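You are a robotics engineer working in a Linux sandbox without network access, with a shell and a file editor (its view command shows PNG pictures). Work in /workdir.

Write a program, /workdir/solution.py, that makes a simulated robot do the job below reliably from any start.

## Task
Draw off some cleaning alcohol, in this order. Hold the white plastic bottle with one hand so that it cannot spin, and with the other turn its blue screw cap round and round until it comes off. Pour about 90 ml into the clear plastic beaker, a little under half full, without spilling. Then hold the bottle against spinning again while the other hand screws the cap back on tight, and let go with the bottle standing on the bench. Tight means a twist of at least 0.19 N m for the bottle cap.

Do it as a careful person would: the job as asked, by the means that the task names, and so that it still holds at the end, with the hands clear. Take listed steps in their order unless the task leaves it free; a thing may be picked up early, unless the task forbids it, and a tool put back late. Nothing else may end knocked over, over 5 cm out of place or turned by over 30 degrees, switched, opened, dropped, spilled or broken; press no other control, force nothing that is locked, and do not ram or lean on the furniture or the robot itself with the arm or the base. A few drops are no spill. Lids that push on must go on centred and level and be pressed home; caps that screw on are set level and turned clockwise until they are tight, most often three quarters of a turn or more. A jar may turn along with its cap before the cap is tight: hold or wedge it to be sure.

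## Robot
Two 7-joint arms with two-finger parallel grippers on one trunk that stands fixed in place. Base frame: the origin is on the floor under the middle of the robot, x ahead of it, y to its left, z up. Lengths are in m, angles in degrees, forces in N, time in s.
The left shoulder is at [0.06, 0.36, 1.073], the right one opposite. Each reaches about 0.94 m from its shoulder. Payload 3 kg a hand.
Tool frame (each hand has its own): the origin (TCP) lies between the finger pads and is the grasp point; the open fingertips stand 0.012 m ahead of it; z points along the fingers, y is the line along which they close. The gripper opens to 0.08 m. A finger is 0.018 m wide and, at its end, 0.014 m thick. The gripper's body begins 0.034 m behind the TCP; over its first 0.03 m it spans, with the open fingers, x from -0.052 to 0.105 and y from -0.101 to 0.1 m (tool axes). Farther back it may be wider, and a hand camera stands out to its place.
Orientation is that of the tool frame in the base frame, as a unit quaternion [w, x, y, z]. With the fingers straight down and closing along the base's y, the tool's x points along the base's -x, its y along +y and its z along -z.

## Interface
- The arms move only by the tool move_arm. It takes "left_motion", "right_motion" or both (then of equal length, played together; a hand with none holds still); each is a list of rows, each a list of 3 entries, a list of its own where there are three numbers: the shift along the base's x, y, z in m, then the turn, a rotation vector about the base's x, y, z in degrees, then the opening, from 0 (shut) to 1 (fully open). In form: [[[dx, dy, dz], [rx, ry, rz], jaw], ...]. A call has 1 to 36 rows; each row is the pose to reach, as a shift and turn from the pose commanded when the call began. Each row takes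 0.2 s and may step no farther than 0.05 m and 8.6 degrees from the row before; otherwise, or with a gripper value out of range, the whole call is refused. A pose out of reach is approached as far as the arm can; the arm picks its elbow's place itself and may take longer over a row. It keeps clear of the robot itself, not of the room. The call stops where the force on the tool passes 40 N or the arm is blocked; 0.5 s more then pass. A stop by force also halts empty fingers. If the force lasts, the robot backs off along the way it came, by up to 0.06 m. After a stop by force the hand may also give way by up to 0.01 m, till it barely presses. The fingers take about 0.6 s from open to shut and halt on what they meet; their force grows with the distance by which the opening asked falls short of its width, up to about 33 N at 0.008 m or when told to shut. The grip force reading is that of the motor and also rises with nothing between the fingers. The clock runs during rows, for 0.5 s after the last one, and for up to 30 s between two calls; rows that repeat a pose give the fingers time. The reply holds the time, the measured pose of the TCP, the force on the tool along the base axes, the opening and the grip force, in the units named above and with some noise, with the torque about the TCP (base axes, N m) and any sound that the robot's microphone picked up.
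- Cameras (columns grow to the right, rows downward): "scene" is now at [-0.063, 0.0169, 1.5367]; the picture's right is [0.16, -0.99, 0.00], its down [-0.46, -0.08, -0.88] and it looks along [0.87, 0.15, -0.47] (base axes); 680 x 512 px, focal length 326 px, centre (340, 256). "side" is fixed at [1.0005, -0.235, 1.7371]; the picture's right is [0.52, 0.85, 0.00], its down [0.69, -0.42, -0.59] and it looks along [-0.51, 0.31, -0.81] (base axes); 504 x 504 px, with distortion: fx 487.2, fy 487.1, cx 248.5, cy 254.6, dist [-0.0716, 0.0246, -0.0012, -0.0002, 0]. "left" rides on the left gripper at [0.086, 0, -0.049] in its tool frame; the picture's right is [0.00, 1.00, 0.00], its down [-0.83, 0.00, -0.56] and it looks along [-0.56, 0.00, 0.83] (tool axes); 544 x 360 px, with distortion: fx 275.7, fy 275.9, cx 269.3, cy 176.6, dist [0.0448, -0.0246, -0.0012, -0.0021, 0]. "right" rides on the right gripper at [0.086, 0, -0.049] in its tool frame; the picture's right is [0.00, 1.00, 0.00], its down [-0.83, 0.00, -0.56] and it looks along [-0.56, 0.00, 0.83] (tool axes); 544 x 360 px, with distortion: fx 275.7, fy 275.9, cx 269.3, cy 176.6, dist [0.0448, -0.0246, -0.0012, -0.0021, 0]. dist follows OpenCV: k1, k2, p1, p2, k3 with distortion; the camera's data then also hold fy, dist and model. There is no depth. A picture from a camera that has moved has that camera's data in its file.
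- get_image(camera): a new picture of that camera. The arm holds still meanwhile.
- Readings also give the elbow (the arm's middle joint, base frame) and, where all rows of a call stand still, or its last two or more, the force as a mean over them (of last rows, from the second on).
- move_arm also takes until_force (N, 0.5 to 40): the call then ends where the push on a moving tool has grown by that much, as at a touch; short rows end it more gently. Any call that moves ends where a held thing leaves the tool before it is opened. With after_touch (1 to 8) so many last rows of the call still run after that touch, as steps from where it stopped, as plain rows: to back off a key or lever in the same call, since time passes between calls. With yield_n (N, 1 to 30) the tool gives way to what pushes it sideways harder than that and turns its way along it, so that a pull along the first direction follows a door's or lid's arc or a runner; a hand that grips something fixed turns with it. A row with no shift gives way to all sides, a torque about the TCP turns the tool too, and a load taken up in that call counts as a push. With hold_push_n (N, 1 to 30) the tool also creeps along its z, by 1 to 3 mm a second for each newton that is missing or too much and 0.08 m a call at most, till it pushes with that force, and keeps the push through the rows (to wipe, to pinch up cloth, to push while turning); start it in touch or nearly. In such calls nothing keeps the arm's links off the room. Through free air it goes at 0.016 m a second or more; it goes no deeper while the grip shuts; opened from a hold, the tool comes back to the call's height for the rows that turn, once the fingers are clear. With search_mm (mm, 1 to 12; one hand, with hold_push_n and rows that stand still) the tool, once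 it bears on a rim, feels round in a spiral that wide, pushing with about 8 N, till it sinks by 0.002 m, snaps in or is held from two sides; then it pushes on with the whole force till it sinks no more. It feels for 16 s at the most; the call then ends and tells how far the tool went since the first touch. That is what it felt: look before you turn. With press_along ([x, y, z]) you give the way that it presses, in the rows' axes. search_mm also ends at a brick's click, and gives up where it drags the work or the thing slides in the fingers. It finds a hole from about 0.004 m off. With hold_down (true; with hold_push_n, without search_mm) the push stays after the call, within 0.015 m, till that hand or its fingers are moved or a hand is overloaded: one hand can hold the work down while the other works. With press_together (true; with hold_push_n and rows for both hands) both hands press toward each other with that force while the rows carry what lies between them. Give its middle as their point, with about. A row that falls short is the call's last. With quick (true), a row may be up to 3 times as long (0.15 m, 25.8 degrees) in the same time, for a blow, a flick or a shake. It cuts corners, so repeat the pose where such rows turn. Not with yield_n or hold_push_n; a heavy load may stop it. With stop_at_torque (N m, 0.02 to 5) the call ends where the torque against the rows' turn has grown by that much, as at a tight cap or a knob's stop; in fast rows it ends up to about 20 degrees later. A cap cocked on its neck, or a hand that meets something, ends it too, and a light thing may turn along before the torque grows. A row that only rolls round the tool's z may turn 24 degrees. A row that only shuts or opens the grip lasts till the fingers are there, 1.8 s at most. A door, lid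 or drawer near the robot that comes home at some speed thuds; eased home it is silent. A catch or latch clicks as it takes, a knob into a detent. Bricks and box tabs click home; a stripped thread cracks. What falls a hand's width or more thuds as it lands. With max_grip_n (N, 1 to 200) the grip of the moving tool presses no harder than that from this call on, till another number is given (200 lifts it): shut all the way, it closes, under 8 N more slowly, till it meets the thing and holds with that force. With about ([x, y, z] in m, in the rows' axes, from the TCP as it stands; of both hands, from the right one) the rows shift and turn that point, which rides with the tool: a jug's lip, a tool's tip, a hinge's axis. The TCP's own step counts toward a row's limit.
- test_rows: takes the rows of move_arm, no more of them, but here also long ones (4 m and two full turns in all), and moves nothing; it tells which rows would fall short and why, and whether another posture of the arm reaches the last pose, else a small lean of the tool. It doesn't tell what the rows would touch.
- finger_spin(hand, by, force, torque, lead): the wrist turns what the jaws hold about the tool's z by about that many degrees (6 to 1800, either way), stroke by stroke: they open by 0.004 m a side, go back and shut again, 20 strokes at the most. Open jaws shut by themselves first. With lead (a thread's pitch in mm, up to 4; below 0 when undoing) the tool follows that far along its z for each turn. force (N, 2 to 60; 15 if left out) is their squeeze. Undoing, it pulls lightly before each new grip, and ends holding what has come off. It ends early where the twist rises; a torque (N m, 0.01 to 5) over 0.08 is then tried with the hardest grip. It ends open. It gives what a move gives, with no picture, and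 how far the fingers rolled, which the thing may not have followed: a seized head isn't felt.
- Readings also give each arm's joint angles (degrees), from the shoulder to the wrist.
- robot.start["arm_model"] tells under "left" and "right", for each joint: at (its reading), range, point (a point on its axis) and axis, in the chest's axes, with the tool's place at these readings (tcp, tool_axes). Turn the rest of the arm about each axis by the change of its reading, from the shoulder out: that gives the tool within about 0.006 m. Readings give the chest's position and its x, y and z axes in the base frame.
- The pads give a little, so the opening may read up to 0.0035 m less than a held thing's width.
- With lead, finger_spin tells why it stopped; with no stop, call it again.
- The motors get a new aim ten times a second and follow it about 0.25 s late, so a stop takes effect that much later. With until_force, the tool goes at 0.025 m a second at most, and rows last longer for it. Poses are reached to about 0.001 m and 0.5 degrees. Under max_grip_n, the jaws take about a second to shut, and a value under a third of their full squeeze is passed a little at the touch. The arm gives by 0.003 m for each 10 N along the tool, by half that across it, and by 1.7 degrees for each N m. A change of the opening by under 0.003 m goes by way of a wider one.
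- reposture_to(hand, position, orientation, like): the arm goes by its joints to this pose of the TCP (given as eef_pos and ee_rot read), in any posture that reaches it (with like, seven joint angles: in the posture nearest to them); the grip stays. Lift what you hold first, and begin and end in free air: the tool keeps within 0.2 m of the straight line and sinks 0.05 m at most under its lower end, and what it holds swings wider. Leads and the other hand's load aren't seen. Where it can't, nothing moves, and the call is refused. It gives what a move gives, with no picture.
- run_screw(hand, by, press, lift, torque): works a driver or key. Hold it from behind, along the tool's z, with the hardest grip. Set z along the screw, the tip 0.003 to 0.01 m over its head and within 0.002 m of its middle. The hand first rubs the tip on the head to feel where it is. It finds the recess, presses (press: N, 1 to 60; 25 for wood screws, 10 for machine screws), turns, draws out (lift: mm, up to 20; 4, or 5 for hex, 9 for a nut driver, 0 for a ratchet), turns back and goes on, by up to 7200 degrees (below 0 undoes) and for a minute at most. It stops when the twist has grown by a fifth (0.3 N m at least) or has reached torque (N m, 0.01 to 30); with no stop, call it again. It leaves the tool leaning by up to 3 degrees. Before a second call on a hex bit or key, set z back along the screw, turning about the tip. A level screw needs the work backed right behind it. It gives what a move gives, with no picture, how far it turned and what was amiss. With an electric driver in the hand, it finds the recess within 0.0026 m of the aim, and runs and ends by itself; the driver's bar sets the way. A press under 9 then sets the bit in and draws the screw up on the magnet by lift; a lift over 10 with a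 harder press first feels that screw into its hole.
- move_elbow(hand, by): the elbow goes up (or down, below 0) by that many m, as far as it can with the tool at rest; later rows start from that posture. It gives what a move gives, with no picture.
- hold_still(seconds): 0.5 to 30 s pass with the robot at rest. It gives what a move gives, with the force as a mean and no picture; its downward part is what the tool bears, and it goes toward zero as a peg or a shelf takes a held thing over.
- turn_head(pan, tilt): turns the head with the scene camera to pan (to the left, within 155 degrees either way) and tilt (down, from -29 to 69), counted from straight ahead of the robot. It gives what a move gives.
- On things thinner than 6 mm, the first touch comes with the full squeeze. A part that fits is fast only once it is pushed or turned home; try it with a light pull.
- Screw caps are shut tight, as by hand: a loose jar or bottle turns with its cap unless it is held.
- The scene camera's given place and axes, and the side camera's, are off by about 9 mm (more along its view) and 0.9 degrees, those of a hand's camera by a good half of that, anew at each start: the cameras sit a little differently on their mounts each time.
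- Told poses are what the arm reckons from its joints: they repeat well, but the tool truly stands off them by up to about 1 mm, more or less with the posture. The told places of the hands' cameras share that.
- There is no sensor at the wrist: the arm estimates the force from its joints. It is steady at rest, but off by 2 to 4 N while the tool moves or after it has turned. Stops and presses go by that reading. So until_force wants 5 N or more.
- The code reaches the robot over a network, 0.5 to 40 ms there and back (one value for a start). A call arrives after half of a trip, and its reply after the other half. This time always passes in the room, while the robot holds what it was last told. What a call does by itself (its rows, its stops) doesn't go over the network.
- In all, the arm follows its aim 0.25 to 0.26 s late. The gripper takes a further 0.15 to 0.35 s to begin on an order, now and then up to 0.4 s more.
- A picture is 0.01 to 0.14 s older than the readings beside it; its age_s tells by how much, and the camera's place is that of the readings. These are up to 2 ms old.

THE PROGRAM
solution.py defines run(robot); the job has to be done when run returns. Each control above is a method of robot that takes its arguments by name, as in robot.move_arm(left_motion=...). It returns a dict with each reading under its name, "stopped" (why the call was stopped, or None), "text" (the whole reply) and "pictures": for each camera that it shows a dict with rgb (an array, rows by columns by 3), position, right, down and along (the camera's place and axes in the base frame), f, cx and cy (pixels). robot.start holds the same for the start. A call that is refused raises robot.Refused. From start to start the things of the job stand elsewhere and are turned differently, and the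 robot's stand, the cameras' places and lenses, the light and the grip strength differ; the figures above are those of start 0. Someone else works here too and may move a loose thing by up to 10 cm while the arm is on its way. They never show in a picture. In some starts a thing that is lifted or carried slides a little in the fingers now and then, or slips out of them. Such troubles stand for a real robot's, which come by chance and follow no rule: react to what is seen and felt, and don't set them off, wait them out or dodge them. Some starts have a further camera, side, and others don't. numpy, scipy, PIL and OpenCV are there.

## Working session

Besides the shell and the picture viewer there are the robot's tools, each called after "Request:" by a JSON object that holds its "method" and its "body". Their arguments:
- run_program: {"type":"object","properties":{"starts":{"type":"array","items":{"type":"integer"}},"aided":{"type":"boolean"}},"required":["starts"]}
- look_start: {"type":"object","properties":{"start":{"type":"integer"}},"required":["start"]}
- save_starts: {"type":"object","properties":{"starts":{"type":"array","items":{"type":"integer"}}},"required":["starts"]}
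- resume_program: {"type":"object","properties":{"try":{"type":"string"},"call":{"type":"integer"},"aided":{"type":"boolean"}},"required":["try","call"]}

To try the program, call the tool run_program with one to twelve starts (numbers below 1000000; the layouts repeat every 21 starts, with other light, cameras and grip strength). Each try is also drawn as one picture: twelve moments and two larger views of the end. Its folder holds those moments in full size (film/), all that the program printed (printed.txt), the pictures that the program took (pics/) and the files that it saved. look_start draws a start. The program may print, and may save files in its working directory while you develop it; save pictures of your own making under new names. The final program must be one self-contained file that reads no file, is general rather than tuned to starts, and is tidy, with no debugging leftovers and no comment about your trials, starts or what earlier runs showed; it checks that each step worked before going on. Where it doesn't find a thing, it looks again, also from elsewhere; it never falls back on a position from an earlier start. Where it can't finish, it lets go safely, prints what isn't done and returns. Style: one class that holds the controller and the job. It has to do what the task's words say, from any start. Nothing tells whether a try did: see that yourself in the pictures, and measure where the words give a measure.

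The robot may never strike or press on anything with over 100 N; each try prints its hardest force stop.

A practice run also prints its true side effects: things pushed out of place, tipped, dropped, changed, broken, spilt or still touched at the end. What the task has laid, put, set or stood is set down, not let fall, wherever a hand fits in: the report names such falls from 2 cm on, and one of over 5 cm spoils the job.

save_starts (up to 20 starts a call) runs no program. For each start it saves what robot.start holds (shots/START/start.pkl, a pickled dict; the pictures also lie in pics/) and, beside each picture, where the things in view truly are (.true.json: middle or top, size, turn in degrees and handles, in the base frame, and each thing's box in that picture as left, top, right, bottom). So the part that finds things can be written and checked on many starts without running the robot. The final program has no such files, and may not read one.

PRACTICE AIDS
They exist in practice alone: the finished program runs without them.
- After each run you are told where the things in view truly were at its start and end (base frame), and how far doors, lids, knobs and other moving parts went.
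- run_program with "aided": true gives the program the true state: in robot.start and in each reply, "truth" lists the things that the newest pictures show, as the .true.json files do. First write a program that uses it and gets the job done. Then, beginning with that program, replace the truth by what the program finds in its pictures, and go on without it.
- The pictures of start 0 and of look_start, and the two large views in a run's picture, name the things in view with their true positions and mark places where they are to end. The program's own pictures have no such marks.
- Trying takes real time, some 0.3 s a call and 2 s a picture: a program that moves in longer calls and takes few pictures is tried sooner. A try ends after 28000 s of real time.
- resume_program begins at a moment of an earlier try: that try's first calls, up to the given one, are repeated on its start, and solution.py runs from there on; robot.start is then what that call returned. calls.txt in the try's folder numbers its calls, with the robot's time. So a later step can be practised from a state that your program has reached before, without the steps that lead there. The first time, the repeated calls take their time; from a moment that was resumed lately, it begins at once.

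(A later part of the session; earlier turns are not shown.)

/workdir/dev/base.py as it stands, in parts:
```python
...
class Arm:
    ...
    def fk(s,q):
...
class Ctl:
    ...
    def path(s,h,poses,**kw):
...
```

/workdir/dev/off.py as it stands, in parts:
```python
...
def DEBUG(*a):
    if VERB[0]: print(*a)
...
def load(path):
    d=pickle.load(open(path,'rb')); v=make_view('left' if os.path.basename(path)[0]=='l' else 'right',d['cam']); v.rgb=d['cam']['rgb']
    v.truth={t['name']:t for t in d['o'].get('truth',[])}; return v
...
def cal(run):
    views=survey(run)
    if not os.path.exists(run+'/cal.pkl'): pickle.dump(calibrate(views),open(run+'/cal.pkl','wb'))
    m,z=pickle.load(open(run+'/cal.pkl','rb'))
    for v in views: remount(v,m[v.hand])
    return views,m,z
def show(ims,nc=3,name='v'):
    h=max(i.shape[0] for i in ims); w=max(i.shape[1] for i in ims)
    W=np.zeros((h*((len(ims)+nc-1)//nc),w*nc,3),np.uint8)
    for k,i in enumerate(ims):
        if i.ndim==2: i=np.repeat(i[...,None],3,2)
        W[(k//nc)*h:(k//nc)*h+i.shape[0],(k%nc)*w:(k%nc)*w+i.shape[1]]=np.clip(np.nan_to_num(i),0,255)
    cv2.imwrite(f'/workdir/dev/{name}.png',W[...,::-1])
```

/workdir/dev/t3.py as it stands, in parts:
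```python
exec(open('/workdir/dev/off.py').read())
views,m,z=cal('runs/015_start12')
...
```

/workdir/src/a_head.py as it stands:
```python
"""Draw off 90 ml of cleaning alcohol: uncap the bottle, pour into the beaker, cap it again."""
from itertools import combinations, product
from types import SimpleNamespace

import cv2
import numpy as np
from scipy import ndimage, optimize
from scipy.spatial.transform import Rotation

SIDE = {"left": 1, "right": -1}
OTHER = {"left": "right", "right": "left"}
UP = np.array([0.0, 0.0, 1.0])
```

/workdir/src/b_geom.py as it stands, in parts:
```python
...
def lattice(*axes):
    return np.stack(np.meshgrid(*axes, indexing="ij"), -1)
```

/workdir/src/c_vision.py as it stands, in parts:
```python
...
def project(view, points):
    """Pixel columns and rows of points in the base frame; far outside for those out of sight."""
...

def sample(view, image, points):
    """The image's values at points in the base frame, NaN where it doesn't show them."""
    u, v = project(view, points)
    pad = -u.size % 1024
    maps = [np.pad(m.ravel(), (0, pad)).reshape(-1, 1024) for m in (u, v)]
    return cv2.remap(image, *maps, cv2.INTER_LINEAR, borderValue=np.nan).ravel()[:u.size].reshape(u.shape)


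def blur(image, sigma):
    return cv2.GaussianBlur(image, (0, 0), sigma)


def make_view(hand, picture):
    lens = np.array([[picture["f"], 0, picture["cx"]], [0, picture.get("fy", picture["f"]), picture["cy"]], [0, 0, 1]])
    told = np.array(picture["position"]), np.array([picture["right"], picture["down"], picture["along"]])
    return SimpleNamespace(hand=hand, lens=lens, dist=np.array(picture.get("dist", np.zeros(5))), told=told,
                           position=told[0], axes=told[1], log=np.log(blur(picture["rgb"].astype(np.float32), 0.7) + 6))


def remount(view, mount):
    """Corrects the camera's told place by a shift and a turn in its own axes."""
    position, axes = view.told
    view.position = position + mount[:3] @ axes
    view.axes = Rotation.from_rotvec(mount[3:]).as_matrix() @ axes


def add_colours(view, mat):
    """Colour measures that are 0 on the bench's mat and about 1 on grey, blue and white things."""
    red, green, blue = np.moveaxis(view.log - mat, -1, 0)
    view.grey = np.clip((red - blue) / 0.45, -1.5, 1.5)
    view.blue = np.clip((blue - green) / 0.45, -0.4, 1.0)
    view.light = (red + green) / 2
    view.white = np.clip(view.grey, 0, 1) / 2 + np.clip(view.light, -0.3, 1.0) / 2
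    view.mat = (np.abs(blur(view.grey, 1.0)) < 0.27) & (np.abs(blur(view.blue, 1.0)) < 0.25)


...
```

View /workdir/dev/v.png

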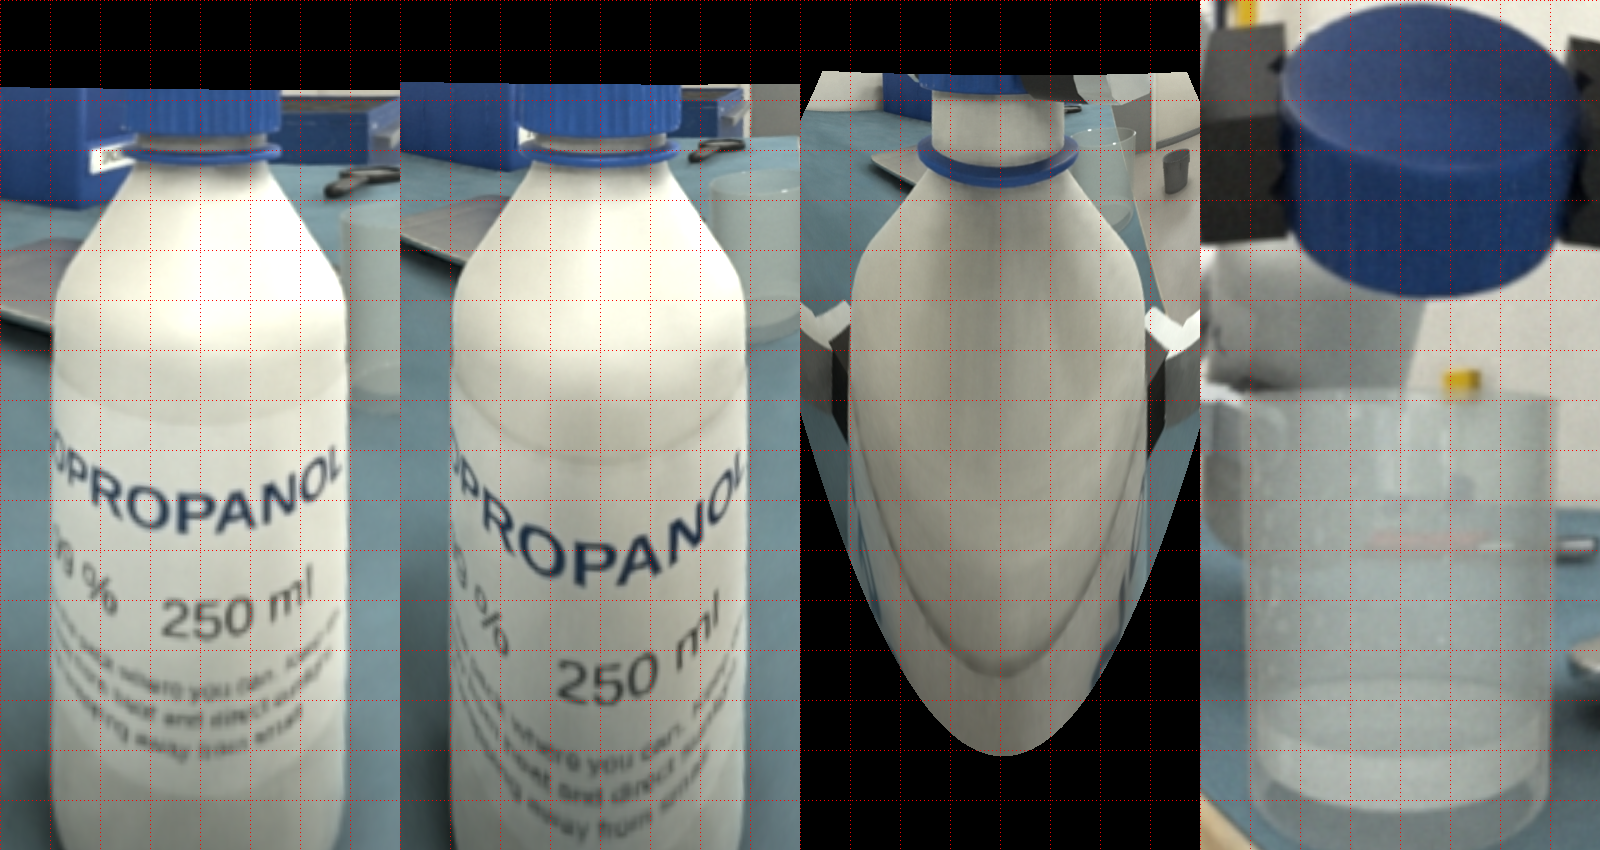

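```bash
cd /workdir; cat >> src/a_head.py <<'E'
AREA = ((0.42, 1.16), (-0.56, 0.56))  # x and y ranges of the bench that the arms can work on
CAMERA = np.array([0.086, 0.0, -0.049])  # place of a hand's camera in its tool frame
CAMERA_LEAN = 34.2  # degrees between its view and the fingers

# The things are solids of revolution. Each part is a convex profile of (radius, height)
# pairs, with the colour measure in which it stands out.
BODY = ("white", [(0, 0), (0.025, 0), (0.029, 0.005), (0.029, 0.099), (0.0275, 0.105), (0.0135, 0.1265)])
RING = ("blue", [(0, 0.129), (0.0157, 0.129), (0.0157, 0.1305)])
CAP = ("blue", [(0, 0), (0.016, 0), (0.016, 0.015), (0.015, 0.016), (0, 0.016)])
CAP_SEAT = 0.1347  # height of the shut cap's lower edge
CAP_ON = ("blue", [(r, h + CAP_SEAT) for r, h in CAP[1]])
BEAKER = ("haze", [(0, 0), (0.030, 0), (0.031, 0.080), (0, 0.080)])
E
python - <<'E'
import re
s=open('/workdir/src/c_vision.py').read()
s=s.replace("""    view.light = (red + green) / 2
""","""    view.haze = np.clip(view.grey / 0.6, -0.3, 1.0)
    view.light = (red + green) / 2
""")
open('/workdir/src/c_vision.py','w').write(s)
E
cat > src/d_fit.py <<'E'


def cover(view, point_sets):
    """Mask of the pixels that the convex hulls of these sets of points cover."""
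    mask = np.zeros(view.log.shape[:2], np.uint8)
    for points in point_sets:
        pixels = np.c_[project(view, points)]
        pixels = pixels[pixels[:, 0] != -99]
        if len(pixels) > 2:
            cv2.fillConvexPoly(mask, cv2.convexHull(np.rint(pixels).astype(np.int32)), 1)
    return mask > 0


def finger_mask(view, position, axes, width):
    """Pixels in which a hand's camera sees its own fingers."""
    box = lattice([-0.012, 0.012], [0.0, 1.0], np.linspace(-0.04, 0.015, 8)).reshape(-1, 3)
    box[:, 1] = width / 2 - 0.003 + box[:, 1] * (0.027 - 0.3 * box[:, 2])
    return cover(view, [position + (box * [1, side, 1]) @ axes.T for side in (-1, 1)])


def shell(part, foot, grown=0.0):
    """Points on the surface of an upright part."""
    around = np.radians(np.arange(0, 360, 20))
    middle = part[1][-1][1] / 2 + part[1][0][1] / 2
    return foot + np.concatenate([np.c_[(r + grown) * np.cos(around), (r + grown) * np.sin(around),
                                        np.full(around.size, h + grown * np.sign(h - middle))] for r, h in part[1]])


def outline(eye, profile, feet, axes, steps):
    """The right and left halves of a profile's outline seen from eye, for each foot and axis."""
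    r, h = np.array(profile).T
    height = np.sum((eye - feet) * axes, -1, keepdims=True)
    toward = eye - feet - height * axes
    distance = np.linalg.norm(toward, axis=-1, keepdims=True) + 1e-9
    slope = np.diff(r) / (np.diff(h) + 1e-7)
    grazing = np.arccos(np.clip((r[:-1] + slope * (height - h[:-1])) / distance, -1, 1))
    knots = 2 * len(slope)
    along = np.arange(steps * (r[0] == 0), steps * (knots - 1 - (r[-1] == 0)) + 1) / steps
    mix = np.maximum(1 - np.abs(np.arange(knots)[:, None] - along), 0)
    angle = (np.repeat(grazing, 2, -1) @ mix)[..., None]
    r, h = ((np.repeat(x, 2)[1:-1] @ mix)[:, None] for x in (r, h))
    front = (toward / distance)[:, None]
    middle = feet[:, None] + h * axes[:, None] + r * np.cos(angle) * front
    wing = r * np.sin(angle) * np.cross(axes[:, None], front)
    return np.stack([middle + wing, (middle - wing)[:, ::-1]], 1)


def outline_score(views, parts, feet, axes, grain):
    """How clearly the views show the parts' outlines at each pose, to within about grain metres."""
    axes = np.broadcast_to(axes, feet.shape)
    scores = []
    for colour, profile in parts:
        total, seen = np.zeros(len(feet)), np.zeros(len(feet))
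        for view in views:
            distance = np.linalg.norm(np.median(feet, 0) + axes[0] * profile[-1][1] - view.position)
            gap = float(np.clip(grain * view.lens[0, 0] / distance, 1.5, 12))
            image = np.where(view.hidden, np.nan, blur(getattr(view, colour), gap / 2))
            u, v = project(view, outline(view.position, profile, feet, axes, 3 if len(feet) > 1500 else 8))
            du, dv = np.diff(u), np.diff(v)
            length = np.hypot(du, dv) + 1e-6
            u, v = u[..., 1:] - du / 2, v[..., 1:] - dv / 2
            inner, outer = (pick(image, u + k * dv / length, v - k * du / length) for k in (gap, -gap))
            length = np.where(length < 150, length, 0)
            weight = length / (length.sum((1, 2), keepdims=True) + 1e-6) * np.isfinite(inner - outer)
            total += np.nansum(weight * np.clip(inner - outer, -0.2, 0.8), (1, 2))
            seen += weight.sum((1, 2))
        scores.append(total / np.maximum(seen, 0.5 * len(views)))
    return np.mean(scores, 0)


def climb(score, guesses, steps, grain):
    """The best of the guesses, refined on ever finer lattices. Gives it and its score."""
    best = guesses[np.argmax(score(guesses, grain))]
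    offsets = lattice(*[np.arange(-2, 3) * step if step else [0.0] for step in steps]).reshape(-1, len(steps))
    shrink = 1.0
    while grain * shrink > 0.0002:
        shrink /= 2
        for _ in range(3):
            move = offsets[np.argmax(score(best + offsets * shrink, grain * shrink))]
            best = best + move * shrink
            if np.all(np.abs(move) <= steps):
                break
    return best, float(score(best[None], 0.002)[0])


def find(views, parts, centre, radius, free_height=False):
    """The foot of the upright thing made of these parts within radius of centre, and how well it fits."""
    grain = float(np.clip(radius / 14, 0.002, 0.008))
    span = np.arange(-radius, radius + 1e-6, grain)
    feet = centre + lattice(span, span, [0.0]).reshape(-1, 3)
    if len(feet) > 2500:
        colour, profile = parts[-1]
        core = [sample(view, getattr(view, colour), feet + UP * (profile[0][1] + profile[-1][1]) / 2) for view in views]
        feet = feet[np.argsort(-np.nansum(core, 0) / (np.isfinite(core).sum(0) + 1))[:2500]]
    return climb(lambda x, g: outline_score(views, parts, x, UP, g), feet, [grain, grain, grain * free_height], grain)
E
python - <<'E'
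s=open('/workdir/src/c_vision.py').read()
s=s.replace('''def sample(view, image, points):
    """The image's values at points in the base frame, NaN where it doesn't show them."""
    u, v = project(view, points)
    pad = -u.size % 1024
    maps = [np.pad(m.ravel(), (0, pad)).reshape(-1, 1024) for m in (u, v)]
    return cv2.remap(image, *maps, cv2.INTER_LINEAR, borderValue=np.nan).ravel()[:u.size].reshape(u.shape)
''','''def pick(image, u, v):
    """The image's values at these columns and rows, NaN outside of it."""
    maps = [np.pad(m.ravel(), (0, -m.size % 1024)).reshape(-1, 1024).astype(np.float32) for m in (u, v)]
    return cv2.remap(image, *maps, cv2.INTER_LINEAR, borderValue=np.nan).ravel()[:u.size].reshape(u.shape)


def sample(view, image, points):
    return pick(image, *project(view, points))
''')
open('/workdir/src/c_vision.py','w').write(s)
s=open('/workdir/dev/off.py').read()
s=s.replace("    for v in views: remount(v,m[v.hand])\n","    for v in views: prep(v,m)\n")
s+='''
CA=np.array([[0,1,0],[-np.cos(np.radians(34.2)),0,-np.sin(np.radians(34.2))],[-np.sin(np.radians(34.2)),0,np.cos(np.radians(34.2))]])
def prep(v,m,w=0.08):
    remount(v,m[v.hand]); R=v.told[1].T@CA; v.tool=(v.told[0]-R@CAMERA,R); v.hidden=finger_mask(v,*v.tool,w)
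def draw(v,items,im=None):
    im=v.rgb.copy() if im is None else im
    e=v.hidden^ndimage.binary_erosion(v.hidden); im[e]=(255,255,0)
    for parts,foot,ax in items:
        for c,prof in parts:
            u,w=project(v,outline(v.position,prof,foot[None],ax[None],8))
            for a,b in zip(u.ravel(),w.ravel()):
                if 0<=a<im.shape[1]-1 and 0<=b<im.shape[0]-1: im[int(round(b)),int(round(a))]=(255,0,0)
    return im
'''
open('/workdir/dev/off.py','w').write(s)
E
cat > dev/t4.py <<'E'
exec(open('/workdir/dev/off.py').read())
for run in sorted(glob.glob('runs/015_*')):
    views,m,z=cal(run); T={}
    for v in views: T.update(v.truth)
    t=time.time(); out=[]; it=[]
    for parts,name in(((BODY,CAP_ON),'isopropanol bottle'),((BEAKER,),'plastic beaker')):
        f,s=find(views,parts,np.array([.8,0,z]),0.45,True); c=np.array(T[name]['centre']); c[2]=.902
        single=[find([v],parts,np.r_[f[:2],z],0.03) for v in views] if len(sys.argv)>1 else []
        out.append(f'{((f-c)*1000).round(1)} {s:.2f} '+' '.join(f'{np.linalg.norm((a-c)[:2])*1000:.0f}/{b:.2f}' for a,b in single)); it.append((parts,f,UP))
    print(run[-7:],' | '.join(out),round(time.time()-t,1))
    if run.endswith('t4'): show([draw(v,it) for v in views[:9]])
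E
python dev/t4.py 1
```

```text
_start0 [-0.1 -0.7 -0.1] 0.46 1/0.58 1/0.58 1/0.53 1/0.09 0/0.56 2/0.16 43/0.00 2/0.14 40/0.00 14/0.00 | [ 0.5 -0.2  2.1] 0.49 6/0.03 1/0.39 1/0.37 1/0.38 2/0.43 2/0.53 1/0.53 2/0.57 1/0.57 2/0.59 1.6
_start1 [ 0.5  0.3 -0.2] 0.54 0/0.59 1/0.60 1/0.54 2/0.18 1/0.62 3/0.46 41/0.00 3/0.35 3/0.06 2/0.08 | [0.  0.4 1.6] 0.54 3/0.52 2/0.53 2/0.52 1/0.53 1/0.54 4/0.49 1/0.31 1/0.56 1/0.60 1/0.53 1.6
start11 [-0.9 -0.9  1.2] 0.50 3/0.48 1/0.20 6/0.23 1/0.49 5/0.52 1/0.52 7/0.47 2/0.52 1/0.57 2/0.53 | [124.3 -94.7   5.6] 0.50 164/0.45 165/0.57 159/0.43 157/0.46 160/0.54 158/0.55 157/0.54 156/0.49 156/0.45 158/0.52 1.6
start12 [ 0.3  0.8 -2. ] 0.46 2/0.21 3/0.49 3/0.43 41/0.01 1/0.52 2/0.38 0/0.16 1/0.38 2/0.19 0/0.49 | [ 23.4 204.3   3.7] 0.44 204/0.53 203/0.49 204/0.40 188/0.01 204/0.37 208/0.48 209/0.57 208/0.39 221/0.26 206/0.34 1.5
start16 [-0.1  0.3  0.6] 0.51 1/0.19 7/0.35 0/0.51 1/0.54 2/0.50 3/0.47 1/0.45 0/0.53 1/0.55 0/0.56 | [0.  0.1 2.1] 0.49 59/0.00 4/0.28 2/0.50 0/0.52 2/0.51 4/0.49 3/0.46 2/0.50 1/0.51 3/0.48 1.6
_start2 [-0.4  1.1  0.6] 0.50 2/0.51 2/0.53 2/0.55 1/0.47 1/0.60 2/0.12 3/0.37 2/0.44 0/0.16 3/0.37 | [-0.2  1.   2. ] 0.49 4/0.40 20/0.44 1/0.48 0/0.49 1/0.51 2/0.48 2/0.47 2/0.48 1/0.54 1/0.49 1.6
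start29 [ 0.1  0.4 -0.4] 0.48 1/0.51 1/0.19 1/0.58 1/0.58 1/0.57 42/0.00 2/0.17 4/0.27 2/0.16 1/0.19 | [0.4 0.1 1.1] 0.54 2/0.53 1/0.52 1/0.55 1/0.52 1/0.62 1/0.55 3/0.52 2/0.47 1/0.55 1/0.53 1.6
_start3 [-1.6  0.5 -0.9] 0.53 3/0.50 4/0.51 2/0.59 1/0.54 2/0.61 2/0.17 2/0.16 4/0.48 3/0.01 4/0.09 | [-0.1  0.5  1. ] 0.49 3/0.51 1/0.51 1/0.44 1/0.44 1/0.51 2/0.49 2/0.48 3/0.49 1/0.53 2/0.50 1.6
_start4 [ 0.1  0.5 -0.7] 0.51 1/0.53 0/0.50 1/0.55 1/0.55 1/0.61 1/0.05 5/0.43 1/0.46 1/0.51 1/0.48 | [-192.7 -112.5    4.2] 0.49 221/0.56 222/0.54 224/0.57 224/0.45 222/0.52 220/0.28 220/0.50 222/0.46 222/0.42 221/0.46 1.5
_start6 [-0.2  0.  -0.5] 0.50 2/0.58 1/0.56 0/0.52 1/0.49 0/0.59 2/0.46 1/0.05 1/0.39 2/0.15 2/0.17 | [-96.1  45.6   4.8] 0.49 103/0.56 105/0.56 106/0.46 108/0.40 106/0.45 107/0.51 108/0.25 109/0.45 108/0.56 108/0.56 1.8
_start7 [-0.1 -0.6 -1.7] 0.50 2/0.25 4/0.45 1/0.50 0/0.50 1/0.48 3/0.48 5/0.50 1/0.52 1/0.56 1/0.54 | [154.  112.6   2.6] 0.51 192/0.61 190/0.52 190/0.48 190/0.43 191/0.49 195/0.59 195/0.56 194/0.52 192/0.48 194/0.59 1.7
_start8 [ 0.3 -0.2 -0.1] 0.46 0/0.48 1/0.15 1/0.55 0/0.58 1/0.55 59/0.00 2/0.17 1/0.18 1/0.16 6/0.19 | [0.5 0.  2. ] 0.49 2/0.50 2/0.48 2/0.50 1/0.49 1/0.58 2/0.47 2/0.45 2/0.41 1/0.46 2/0.44 1.7
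```

View /workdir/dev/v.png

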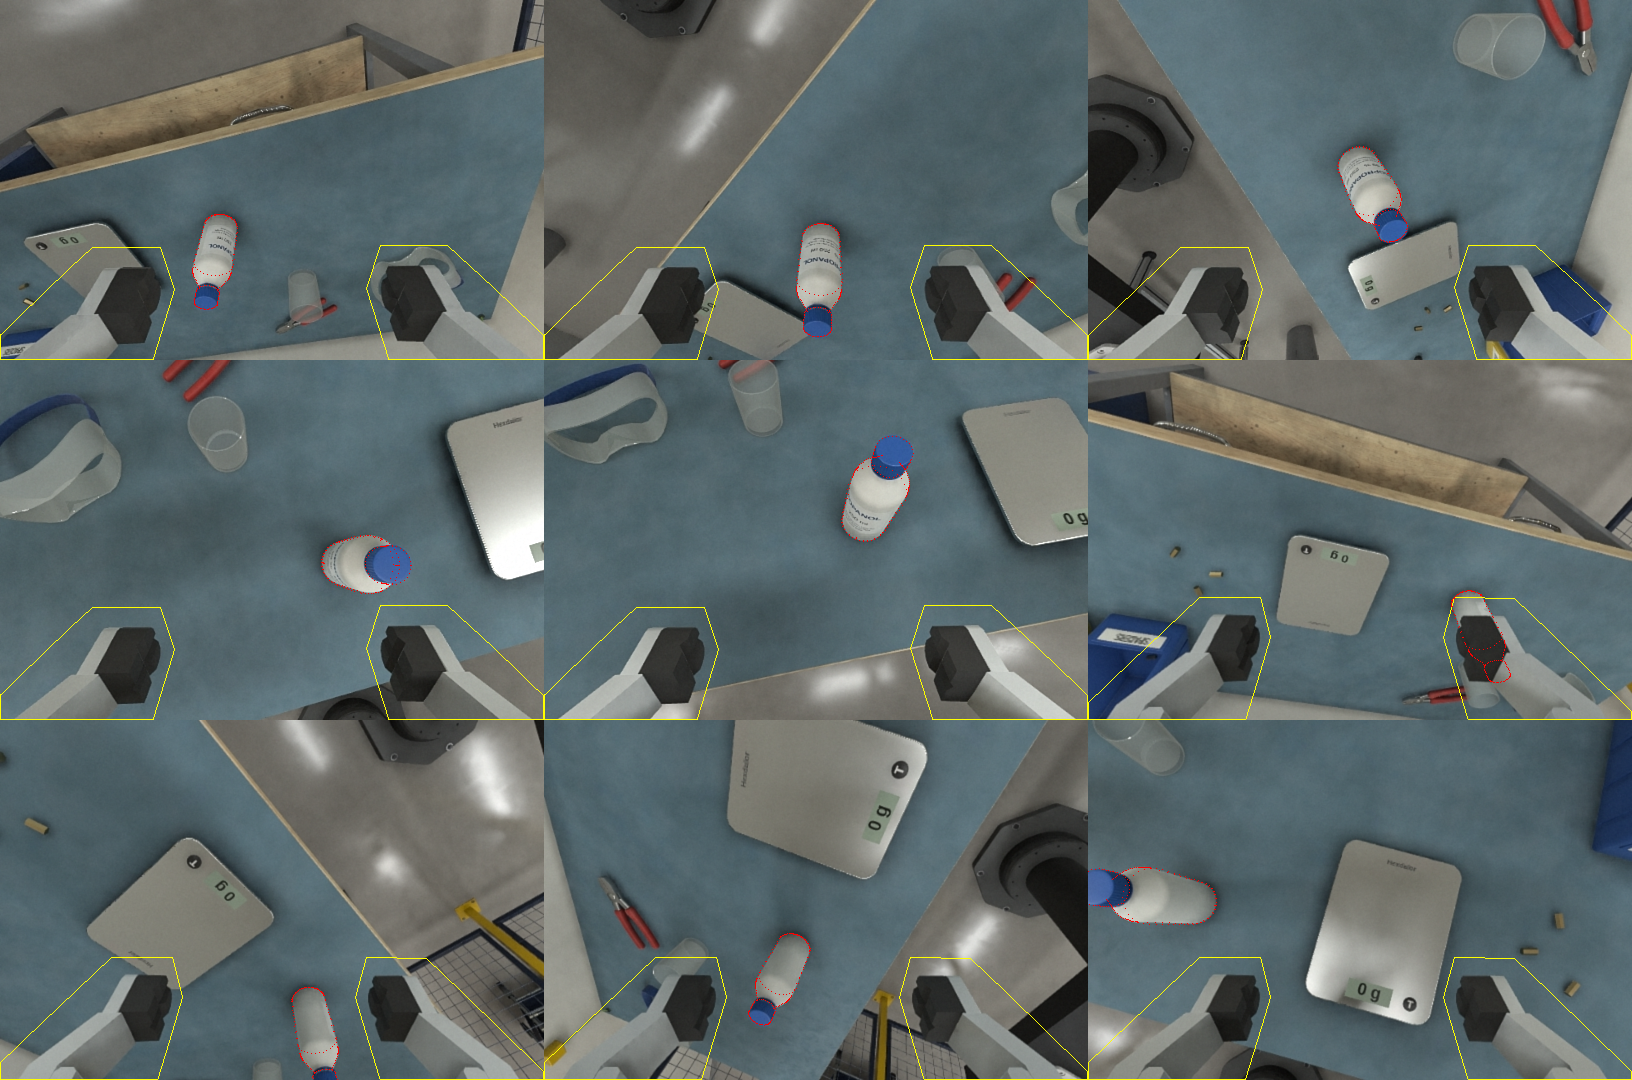

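```bash
cd /workdir; python - <<'E'
s=open('/workdir/src/d_fit.py').read()
s=s.replace("lattice([-0.012, 0.012], [0.0, 1.0], np.linspace(-0.04, 0.015, 8))","lattice([-0.011, 0.011], [0.0, 1.0], np.linspace(-0.04, 0.012, 8))")
s=s.replace("width / 2 - 0.003 + box[:, 1] * (0.027 - 0.3 * box[:, 2])","width / 2 - 0.002 + box[:, 1] * (0.022 - 0.3 * box[:, 2])")
s=s.replace('''def outline(eye''','''def without(view, parts, foot):
    """The view with the pixels of an upright thing hidden."""
    mask = cover(view, [shell(part, foot, 0.004) for part in parts])
    return SimpleNamespace(**{**vars(view), "hidden": view.hidden | mask})


def outline(eye''')
s+='''

def map_cell(points):
    """Indices of points in the bench map; those beyond it get its border."""
    return tuple(np.rint((np.clip(points[..., k], low, high - CELL) - low) / CELL).astype(int)
                 for k, (low, high) in enumerate(AREA))


def map_bench(views, bench):
    """Which cells belong to the bench's top, and how high what lies on them reaches."""
    cells = lattice(*(np.arange(low, high - 1e-6, CELL) for low, high in AREA), [bench])[:, :, 0]
    mats = [np.where(view.hidden, np.nan, view.mat).astype(np.float32) for view in views]

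    def looks(points):
        seen = np.array([sample(view, mat, points) for view, mat in zip(views, mats)])
        return np.isfinite(seen), np.nansum(seen, 0) > 0.2 * np.isfinite(seen).sum(0)

    seen, bare = looks(cells)
    labels, _ = ndimage.label(ndimage.binary_opening(bare, iterations=2))
    mat_cells = np.argwhere(labels == 1 + np.argmax(np.bincount(labels.ravel(), minlength=2)[1:]))
    hull = cv2.convexHull(mat_cells[:, ::-1].astype(np.int32))
    top = cv2.fillConvexPoly(np.zeros(bare.shape, np.uint8), hull, 1) > 0
    taken = ndimage.binary_erosion(top, iterations=2) & ~bare & (seen.sum(0) > 1)
    heights = np.where(taken, FLAT, 0.0)
    # A cell is higher than a flat thing where most rays through it go on to bare mat, yet don't show mat.
    flat = ndimage.binary_dilation(taken)
    near = ndimage.binary_dilation(taken, iterations=5)
    for height in np.arange(0.035, 0.16, 0.01):
        points = cells[near] + UP * height
        seen, bare = looks(points)
        stands_out = [~np.any([flat[map_cell(points + (points - view.position) * drop / (view.position[2] - bench - height))]
                               for drop in (height, height - FLAT)], 0) for view in views]
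        solid = ~bare & ((seen & stands_out).sum(0) > np.maximum(0.3 * seen.sum(0), 1))
        heights[near] = np.where(solid, height + 0.005, heights[near])
    return top, heights
'''
open('/workdir/src/d_fit.py','w').write(s)
s=open('/workdir/src/a_head.py').read()
s=s.replace("CAMERA = np","CELL = 0.005  # mesh of the bench map\nFLAT = 0.024  # height allowed for anything that lies flat on the bench\nCAMERA = np")
open('/workdir/src/a_head.py','w').write(s)
E
cat > dev/t4.py <<'E'
exec(open('/workdir/dev/off.py').read())
ims=[]
for run in sorted(glob.glob('runs/015_*')):
    views,m,z=cal(run); T={}
    for v in views: T.update(v.truth)
    t=time.time(); out=[]; it=[]
    for parts,name in(((BODY,CAP_ON),'isopropanol bottle'),((BEAKER,),'plastic beaker')):
        f,s=find(views,parts,np.array([.8,0,z]),0.45); c=np.array(T[name]['centre']); c[2]=.902
        views=[without(v,parts,f) for v in views]; it.append(f)
        out.append(f'{((f-c)*1000).round(1)} {s:.2f} next {find(views,parts,np.array([.8,0,z]),0.45)[1]:.2f}')
    top,hs=map_bench(views,z)
    pickle.dump((z,it,top,hs),open(run+'/map.pkl','wb'))
    print(run[-7:],' | '.join(out),round(time.time()-t,1))
    im=cv2.applyColorMap((hs/0.16*255).astype(np.uint8),cv2.COLORMAP_TURBO)[...,::-1].copy(); im[~top]//=3; im[top&(hs==0)]=90
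    for f in it: i,j=map_cell(f); cv2.circle(im,(int(j),int(i)),6,(255,255,255),1)
    ims.append(cv2.resize(im[::-1,::-1],None,fx=1.8,fy=1.8,interpolation=cv2.INTER_NEAREST))
show(ims,4)
E
python dev/t4.py 1
```

```text
_start0 [-0.1 -0.7  0.1] 0.46 next 0.03 | [ 1.  -0.1  0.1] 0.48 next 0.11 3.7
_start1 [ 0.5  0.3 -0.1] 0.54 next 0.04 | [ 0.6  0.1 -0.1] 0.52 next 0.12 2.1
start11 [-0.7 -0.9  0.6] 0.49 next 0.03 | [ -67.9 -192.4    0.6] 0.10 next 0.14 2.9
start12 [ 0.3  1.  -1.2] 0.46 next 0.03 | [ 85.9 -24.5  -1.2] 0.12 next 0.37 2.1
start16 [-0.1  0.4 -0. ] 0.50 next 0.08 | [ 1.  -0.2 -0. ] 0.48 next 0.10 2.0
_start2 [-0.4  1.1  0.2] 0.50 next 0.03 | [0.3 0.9 0.2] 0.49 next 0.15 2.2
start29 [ 0.3  0.3 -0.6] 0.50 next 0.04 | [ 0.6  0.1 -0.6] 0.52 next 0.13 3.2
_start3 [-1.6  0.4 -1. ] 0.53 next 0.07 | [ 0.6  0.4 -1. ] 0.47 next 0.12 2.6
_start4 [ 0.   0.6 -0.5] 0.51 next 0.02 | [ 0.3  0.5 -0.5] 0.46 next 0.13 1.8
_start6 [-0.2  0.1 -0. ] 0.50 next 0.04 | [ -45.  -322.6   -0. ] 0.13 next 0.14 4.1
_start7 [-0.1 -0.6 -1.8] 0.50 next 0.04 | [ 0.5 -0.4 -1.8] 0.44 next 0.13 3.8
_start8 [ 0.3 -0.4 -0.1] 0.47 next 0.04 | [ 0.8 -0.1 -0.1] 0.46 next 0.13 2.5
```

View /workdir/dev/v.png

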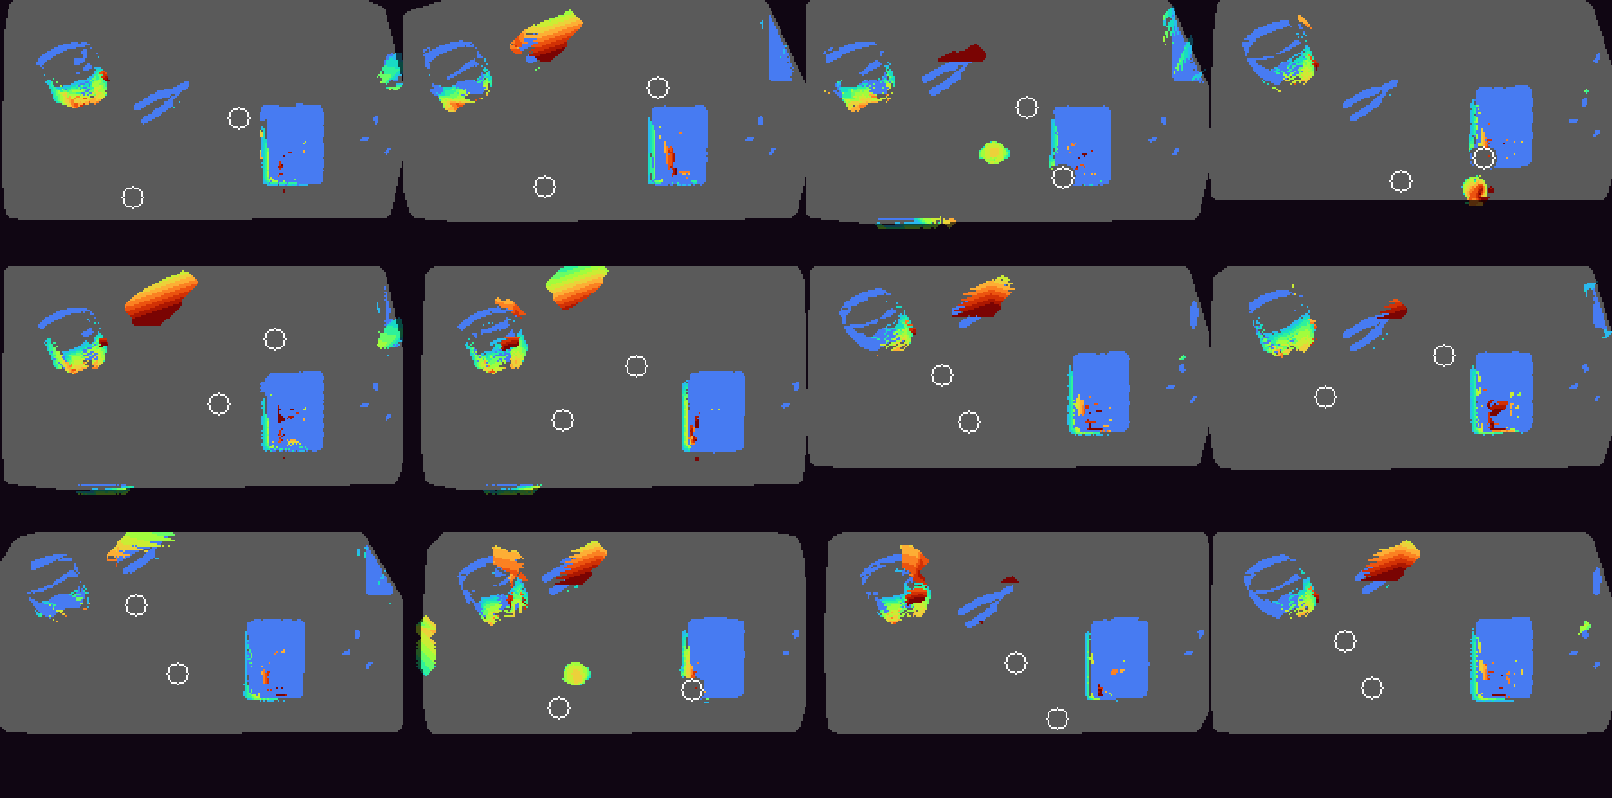

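```bash
cd /workdir; python - <<'E'
s=open('/workdir/src/d_fit.py').read()
s=s.replace('''        feet = feet[np.argsort(-np.nansum(core, 0) / (np.isfinite(core).sum(0) + 1))[:2500]]
''','''        core = np.nansum(core, 0) / (np.isfinite(core).sum(0) + 1)
        feet = feet[core >= min(core.max(), 0.2)]
''')
i=s.index('    def looks(points):')
s=s[:i]+'''    def looks(points):
        shown = np.array([sample(view, mat, points) for view, mat in zip(views, mats)])
        return np.isfinite(shown), np.nansum(shown, 0)

    seen, as_mat = looks(cells)
    bare = as_mat > 0.2 * seen.sum(0)
    labels, _ = ndimage.label(ndimage.binary_opening(bare, iterations=3))
    mat_cells = np.argwhere(labels == 1 + np.argmax(np.bincount(labels.ravel(), minlength=2)[1:]))
    hull = cv2.convexHull(mat_cells[:, ::-1].astype(np.int32))
    top = cv2.fillConvexPoly(np.zeros(bare.shape, np.uint8), hull, 1) > 0
    inside = ndimage.binary_erosion(top, iterations=4)
    taken = inside & ~bare & (seen.sum(0) > 1)
    heights = np.where(taken, FLAT, 0.0)
    # A point belongs to a taller thing if no view shows mat there though bare mat lies behind it in many.
    open_mat = inside & ~ndimage.binary_dilation(taken, iterations=2)
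    near = ndimage.binary_dilation(taken, iterations=6)
    for height in np.arange(0.035, 0.16, 0.01):
        points = cells[near] + UP * height
        seen, as_mat = looks(points)
        before_mat = [np.all([open_mat[map_cell(points + (points - view.position) * drop / (view.position[2] - bench - height))]
                              for drop in (height, height - FLAT)], 0) for view in views]
        solid = (as_mat < 0.9) & ((seen & before_mat).sum(0) > np.maximum(0.3 * seen.sum(0), 1))
        heights[near] = np.where(solid, height + 0.005, heights[near])
    return top, heights
'''
open('/workdir/src/d_fit.py','w').write(s)
E
python dev/t4.py 1
```

```text
_start0 [-0.1 -0.7  0.1] 0.46 next 0.02 | [ 1.  -0.1  0.1] 0.48 next 0.12 2.4
_start1 [ 0.5  0.3 -0.1] 0.54 next 0.04 | [ 0.6  0.1 -0.1] 0.52 next 0.15 1.8
start11 [-0.7 -0.9  0.6] 0.49 next 0.04 | [-0.5 -0.6  0.6] 0.49 next 0.15 3.4
start12 [ 0.3  1.  -1.2] 0.46 next 0.02 | [ 1.   1.1 -1.2] 0.36 next 0.13 2.7
start16 [-0.1  0.4 -0. ] 0.50 next 0.02 | [ 1.  -0.2 -0. ] 0.48 next 0.12 1.6
_start2 [-0.4  1.1  0.2] 0.50 next 0.02 | [0.3 0.9 0.2] 0.49 next 0.15 2.0
start29 [ 0.3  0.3 -0.6] 0.50 next 0.03 | [ 0.6  0.1 -0.6] 0.52 next 0.13 2.8
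_start3 [-1.6  0.4 -1. ] 0.53 next 0.03 | [ 0.6  0.4 -1. ] 0.47 next 0.12 3.2
_start4 [ 0.   0.6 -0.5] 0.51 next 0.04 | [ 0.3  0.5 -0.5] 0.46 next 0.13 3.2
_start6 [-0.2  0.1 -0. ] 0.50 next 0.02 | [-0.1  0.3 -0. ] 0.49 next 0.14 2.4
_start7 [-0.1 -0.6 -1.8] 0.50 next 0.03 | [ 0.5 -0.4 -1.8] 0.44 next 0.16 2.3
_start8 [ 0.3 -0.4 -0.1] 0.47 next 0.03 | [ 0.8 -0.1 -0.1] 0.46 next 0.13 1.8
```

View /workdir/dev/v.png

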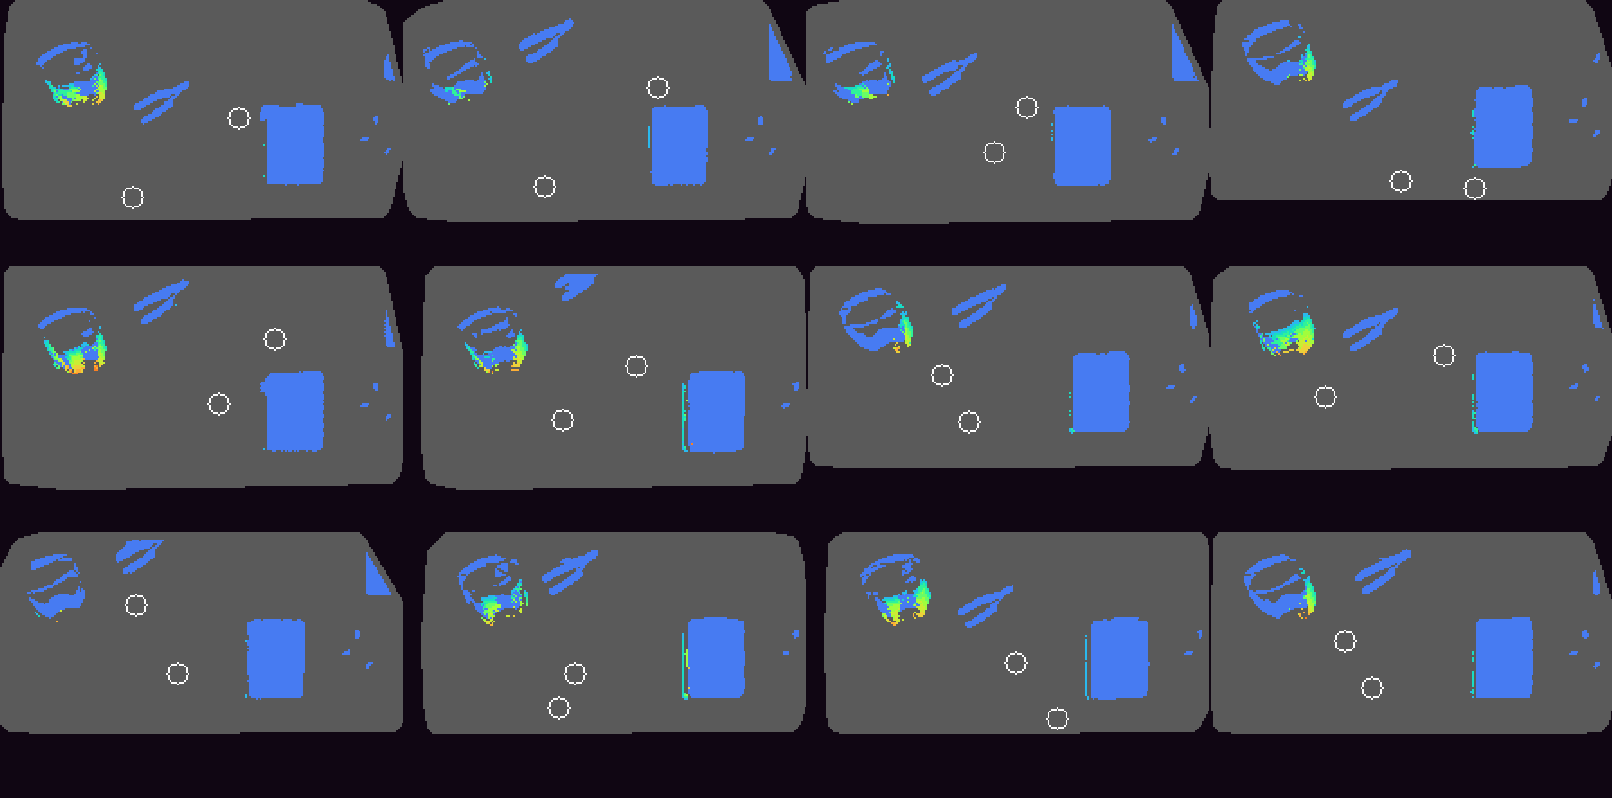

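```bash
cd /workdir; python - <<'E'
s=open('/workdir/src/d_fit.py').read()
i=s.index('def map_bench')
s=s[:i]+'''def map_bench(views, bench):
    """Which cells belong to the bench's top, and the height to allow for what lies on each."""
    planes = lattice(*(np.arange(low, high - 1e-6, CELL) for low, high in AREA), bench + np.array([0, 0.008, 0.02]))
    shown = np.array([sample(view, np.where(view.hidden, np.nan, view.mat).astype(np.float32), planes) for view in views])
    seen, as_mat = np.isfinite(shown).sum(0), np.nansum(shown, 0)
    labels, _ = ndimage.label(ndimage.binary_opening((as_mat > 0.3 * seen)[..., 0], iterations=3))
    mat_cells = np.argwhere(labels == 1 + np.argmax(np.bincount(labels.ravel(), minlength=2)[1:]))
    hull = cv2.convexHull(mat_cells[:, ::-1].astype(np.int32))
    top = cv2.fillConvexPoly(np.zeros(labels.shape, np.uint8), hull, 1) > 0
    inside = ndimage.binary_erosion(top, iterations=5)
    taken = inside & ((as_mat < 0.25 * seen) & (seen > 1)).any(-1)
    # The views agree about the mat round a flat thing, while a tall one hides another part of it in each.
    hides_mat = (seen - as_mat > 0.9)[..., 1]
    labels, count = ndimage.label(ndimage.binary_dilation(taken, iterations=2))
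    around = inside & ~ndimage.binary_dilation(taken, iterations=4)
    heights = np.zeros(top.shape)
    for label in range(1, count + 1):
        thing = taken & (labels == label)
        belt = around & ndimage.binary_dilation(thing, iterations=8)
        DEBUG("thing", np.argwhere(thing).mean(0) * CELL + [AREA[0][0], AREA[1][0]], thing.sum(), round(hides_mat[belt].mean(), 2))
        heights[thing] = TALL if hides_mat[belt].sum() > 0.2 * belt.sum() and thing.sum() > 40 else FLAT
    return top, heights
'''
open('/workdir/src/d_fit.py','w').write(s)
s=open('/workdir/src/a_head.py').read()
s=s.replace("FLAT = 0.024  # height allowed for anything that lies flat on the bench","FLAT, TALL = 0.024, 0.10  # heights allowed for the other things on the bench")
open('/workdir/src/a_head.py','w').write(s)
s=open('/workdir/dev/t4.py').read()
s=s.replace("    top,hs=map_bench(views,z)","    DEBUG=lambda *a: out.append(f'{a[1].round(2)}{a[2]}:{a[3]}') if a[2]>15 else 0; out=[]\n    top,hs=map_bench(views,z)").replace(" next {find(views,parts,np.array([.8,0,z]),0.45)[1]:.2f}","")
open('/workdir/dev/t4.py','w').write(s)
E
python dev/t4.py 1
```

```text
_start0 [ 0.75 -0.25]1621:0.0 | [ 0.82 -0.48]19:0.0 | [0.88 0.11]349:0.0 | [0.95 0.35]740:0.19 | [ 0.95 -0.51]98:0.03 1.0
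_start1 [ 0.75 -0.2 ]1558:0.0 | [ 0.82 -0.43]20:0.0 | [0.95 0.4 ]780:0.16 | [ 0.99 -0.47]339:0.0 | [1.04 0.16]426:0.0 1.4
start11 [ 0.75 -0.2 ]1531:0.0 | [ 0.82 -0.43]18:0.0 | [0.95 0.4 ]729:0.22 | [0.95 0.16]379:0.0 | [ 0.99 -0.47]348:0.0 1.0
start12 [ 0.8  -0.25]1622:0.0 | [0.88 0.11]343:0.0 | [ 0.87 -0.48]22:0.0 | [1.   0.36]860:0.09 | [ 0.99 -0.51]16:0.12 1.1
start16 [ 0.75 -0.25]1594:0.0 | [ 0.82 -0.48]22:0.0 | [0.95 0.35]657:0.21 | [ 0.97 -0.51]184:0.0 | [1.06 0.11]428:0.0 0.9
_start2 [ 0.75 -0.3 ]1603:0.0 | [ 0.82 -0.53]17:0.0 | [0.95 0.3 ]782:0.1 | [1.1  0.08]292:0.0 0.7
start29 [ 0.8  -0.25]1609:0.0 | [ 0.87 -0.48]25:0.0 | [1.   0.36]865:0.09 | [ 1.   -0.51]70:0.03 | [1.04 0.07]420:0.0 1.7
_start3 [ 0.8  -0.25]1632:0.0 | [0.76 0.53]17:0.03 | [ 0.87 -0.48]22:0.0 | [1.   0.35]633:0.24 | [0.98 0.11]405:0.0 | [ 1.02 -0.51]137:0.0 0.8
_start4 [ 0.8 -0.2]1571:0.0 | [ 0.87 -0.43]21:0.0 | [1.  0.4]771:0.08 | [ 1.02 -0.47]287:0.0 | [1.09 0.17]397:0.0 1.1
_start6 [ 0.8 -0.3]1621:0.0 | [ 0.87 -0.53]24:0.0 | [1.  0.3]851:0.07 | [1.04 0.09]446:0.0 1.3
_start7 [ 0.8  -0.31]1605:0.0 | [0.95 0.06]341:0.0 | [1.01 0.3 ]803:0.17 1.5
_start8 [ 0.8  -0.25]1626:0.0 | [ 0.87 -0.48]25:0.0 | [1.   0.36]859:0.09 | [ 1.   -0.51]70:0.01 | [1.04 0.07]429:0.0 1.1
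```

```bash
cd /workdir; ls runs/015_start0/film; python - <<'E'
exec(open('/workdir/dev/off.py').read())
sys.path.insert(0,'dev')
from base import Arm
st=pickle.load(open('shots/0/start.pkl','rb'))
ims=[]
for cam in('scene','side'):
    v=make_view('left',st['pictures'][cam]); im=st['pictures'][cam]['rgb'].copy()
    for h in SIDE:
        A=Arm(st,h); p,R,P,X=A.fk(np.radians(st[h+'_joint angles']))
        for pt,col in((P[0,5],(255,0,0)),(P[0,5]+0.12*X[0,5],(0,255,0))):
            u,w=project(v,pt[None]); cv2.circle(im,(int(u[0]),int(w[0])),3,col,-1)
        if cam=='scene': print(h,A.fk(np.radians([20,0,0,125,120,60,30]))[3][0,5])
    ims.append(im)
ims.append(cv2.imread(sorted(glob.glob('runs/015_start0/film/*'))[-1])[...,::-1])
show(ims,3)
E
```

```text
00_0s.png
01_0s.png
02_5s.png
03_5s.png
04_12s.png
05_12s.png
06_19s.png
07_19s.png
08_24s.png
09_24s.png
10_24s.png
11_24s.png
left [-0.638 -0.3   -0.709]
right [ 0.638 -0.3    0.709]
```

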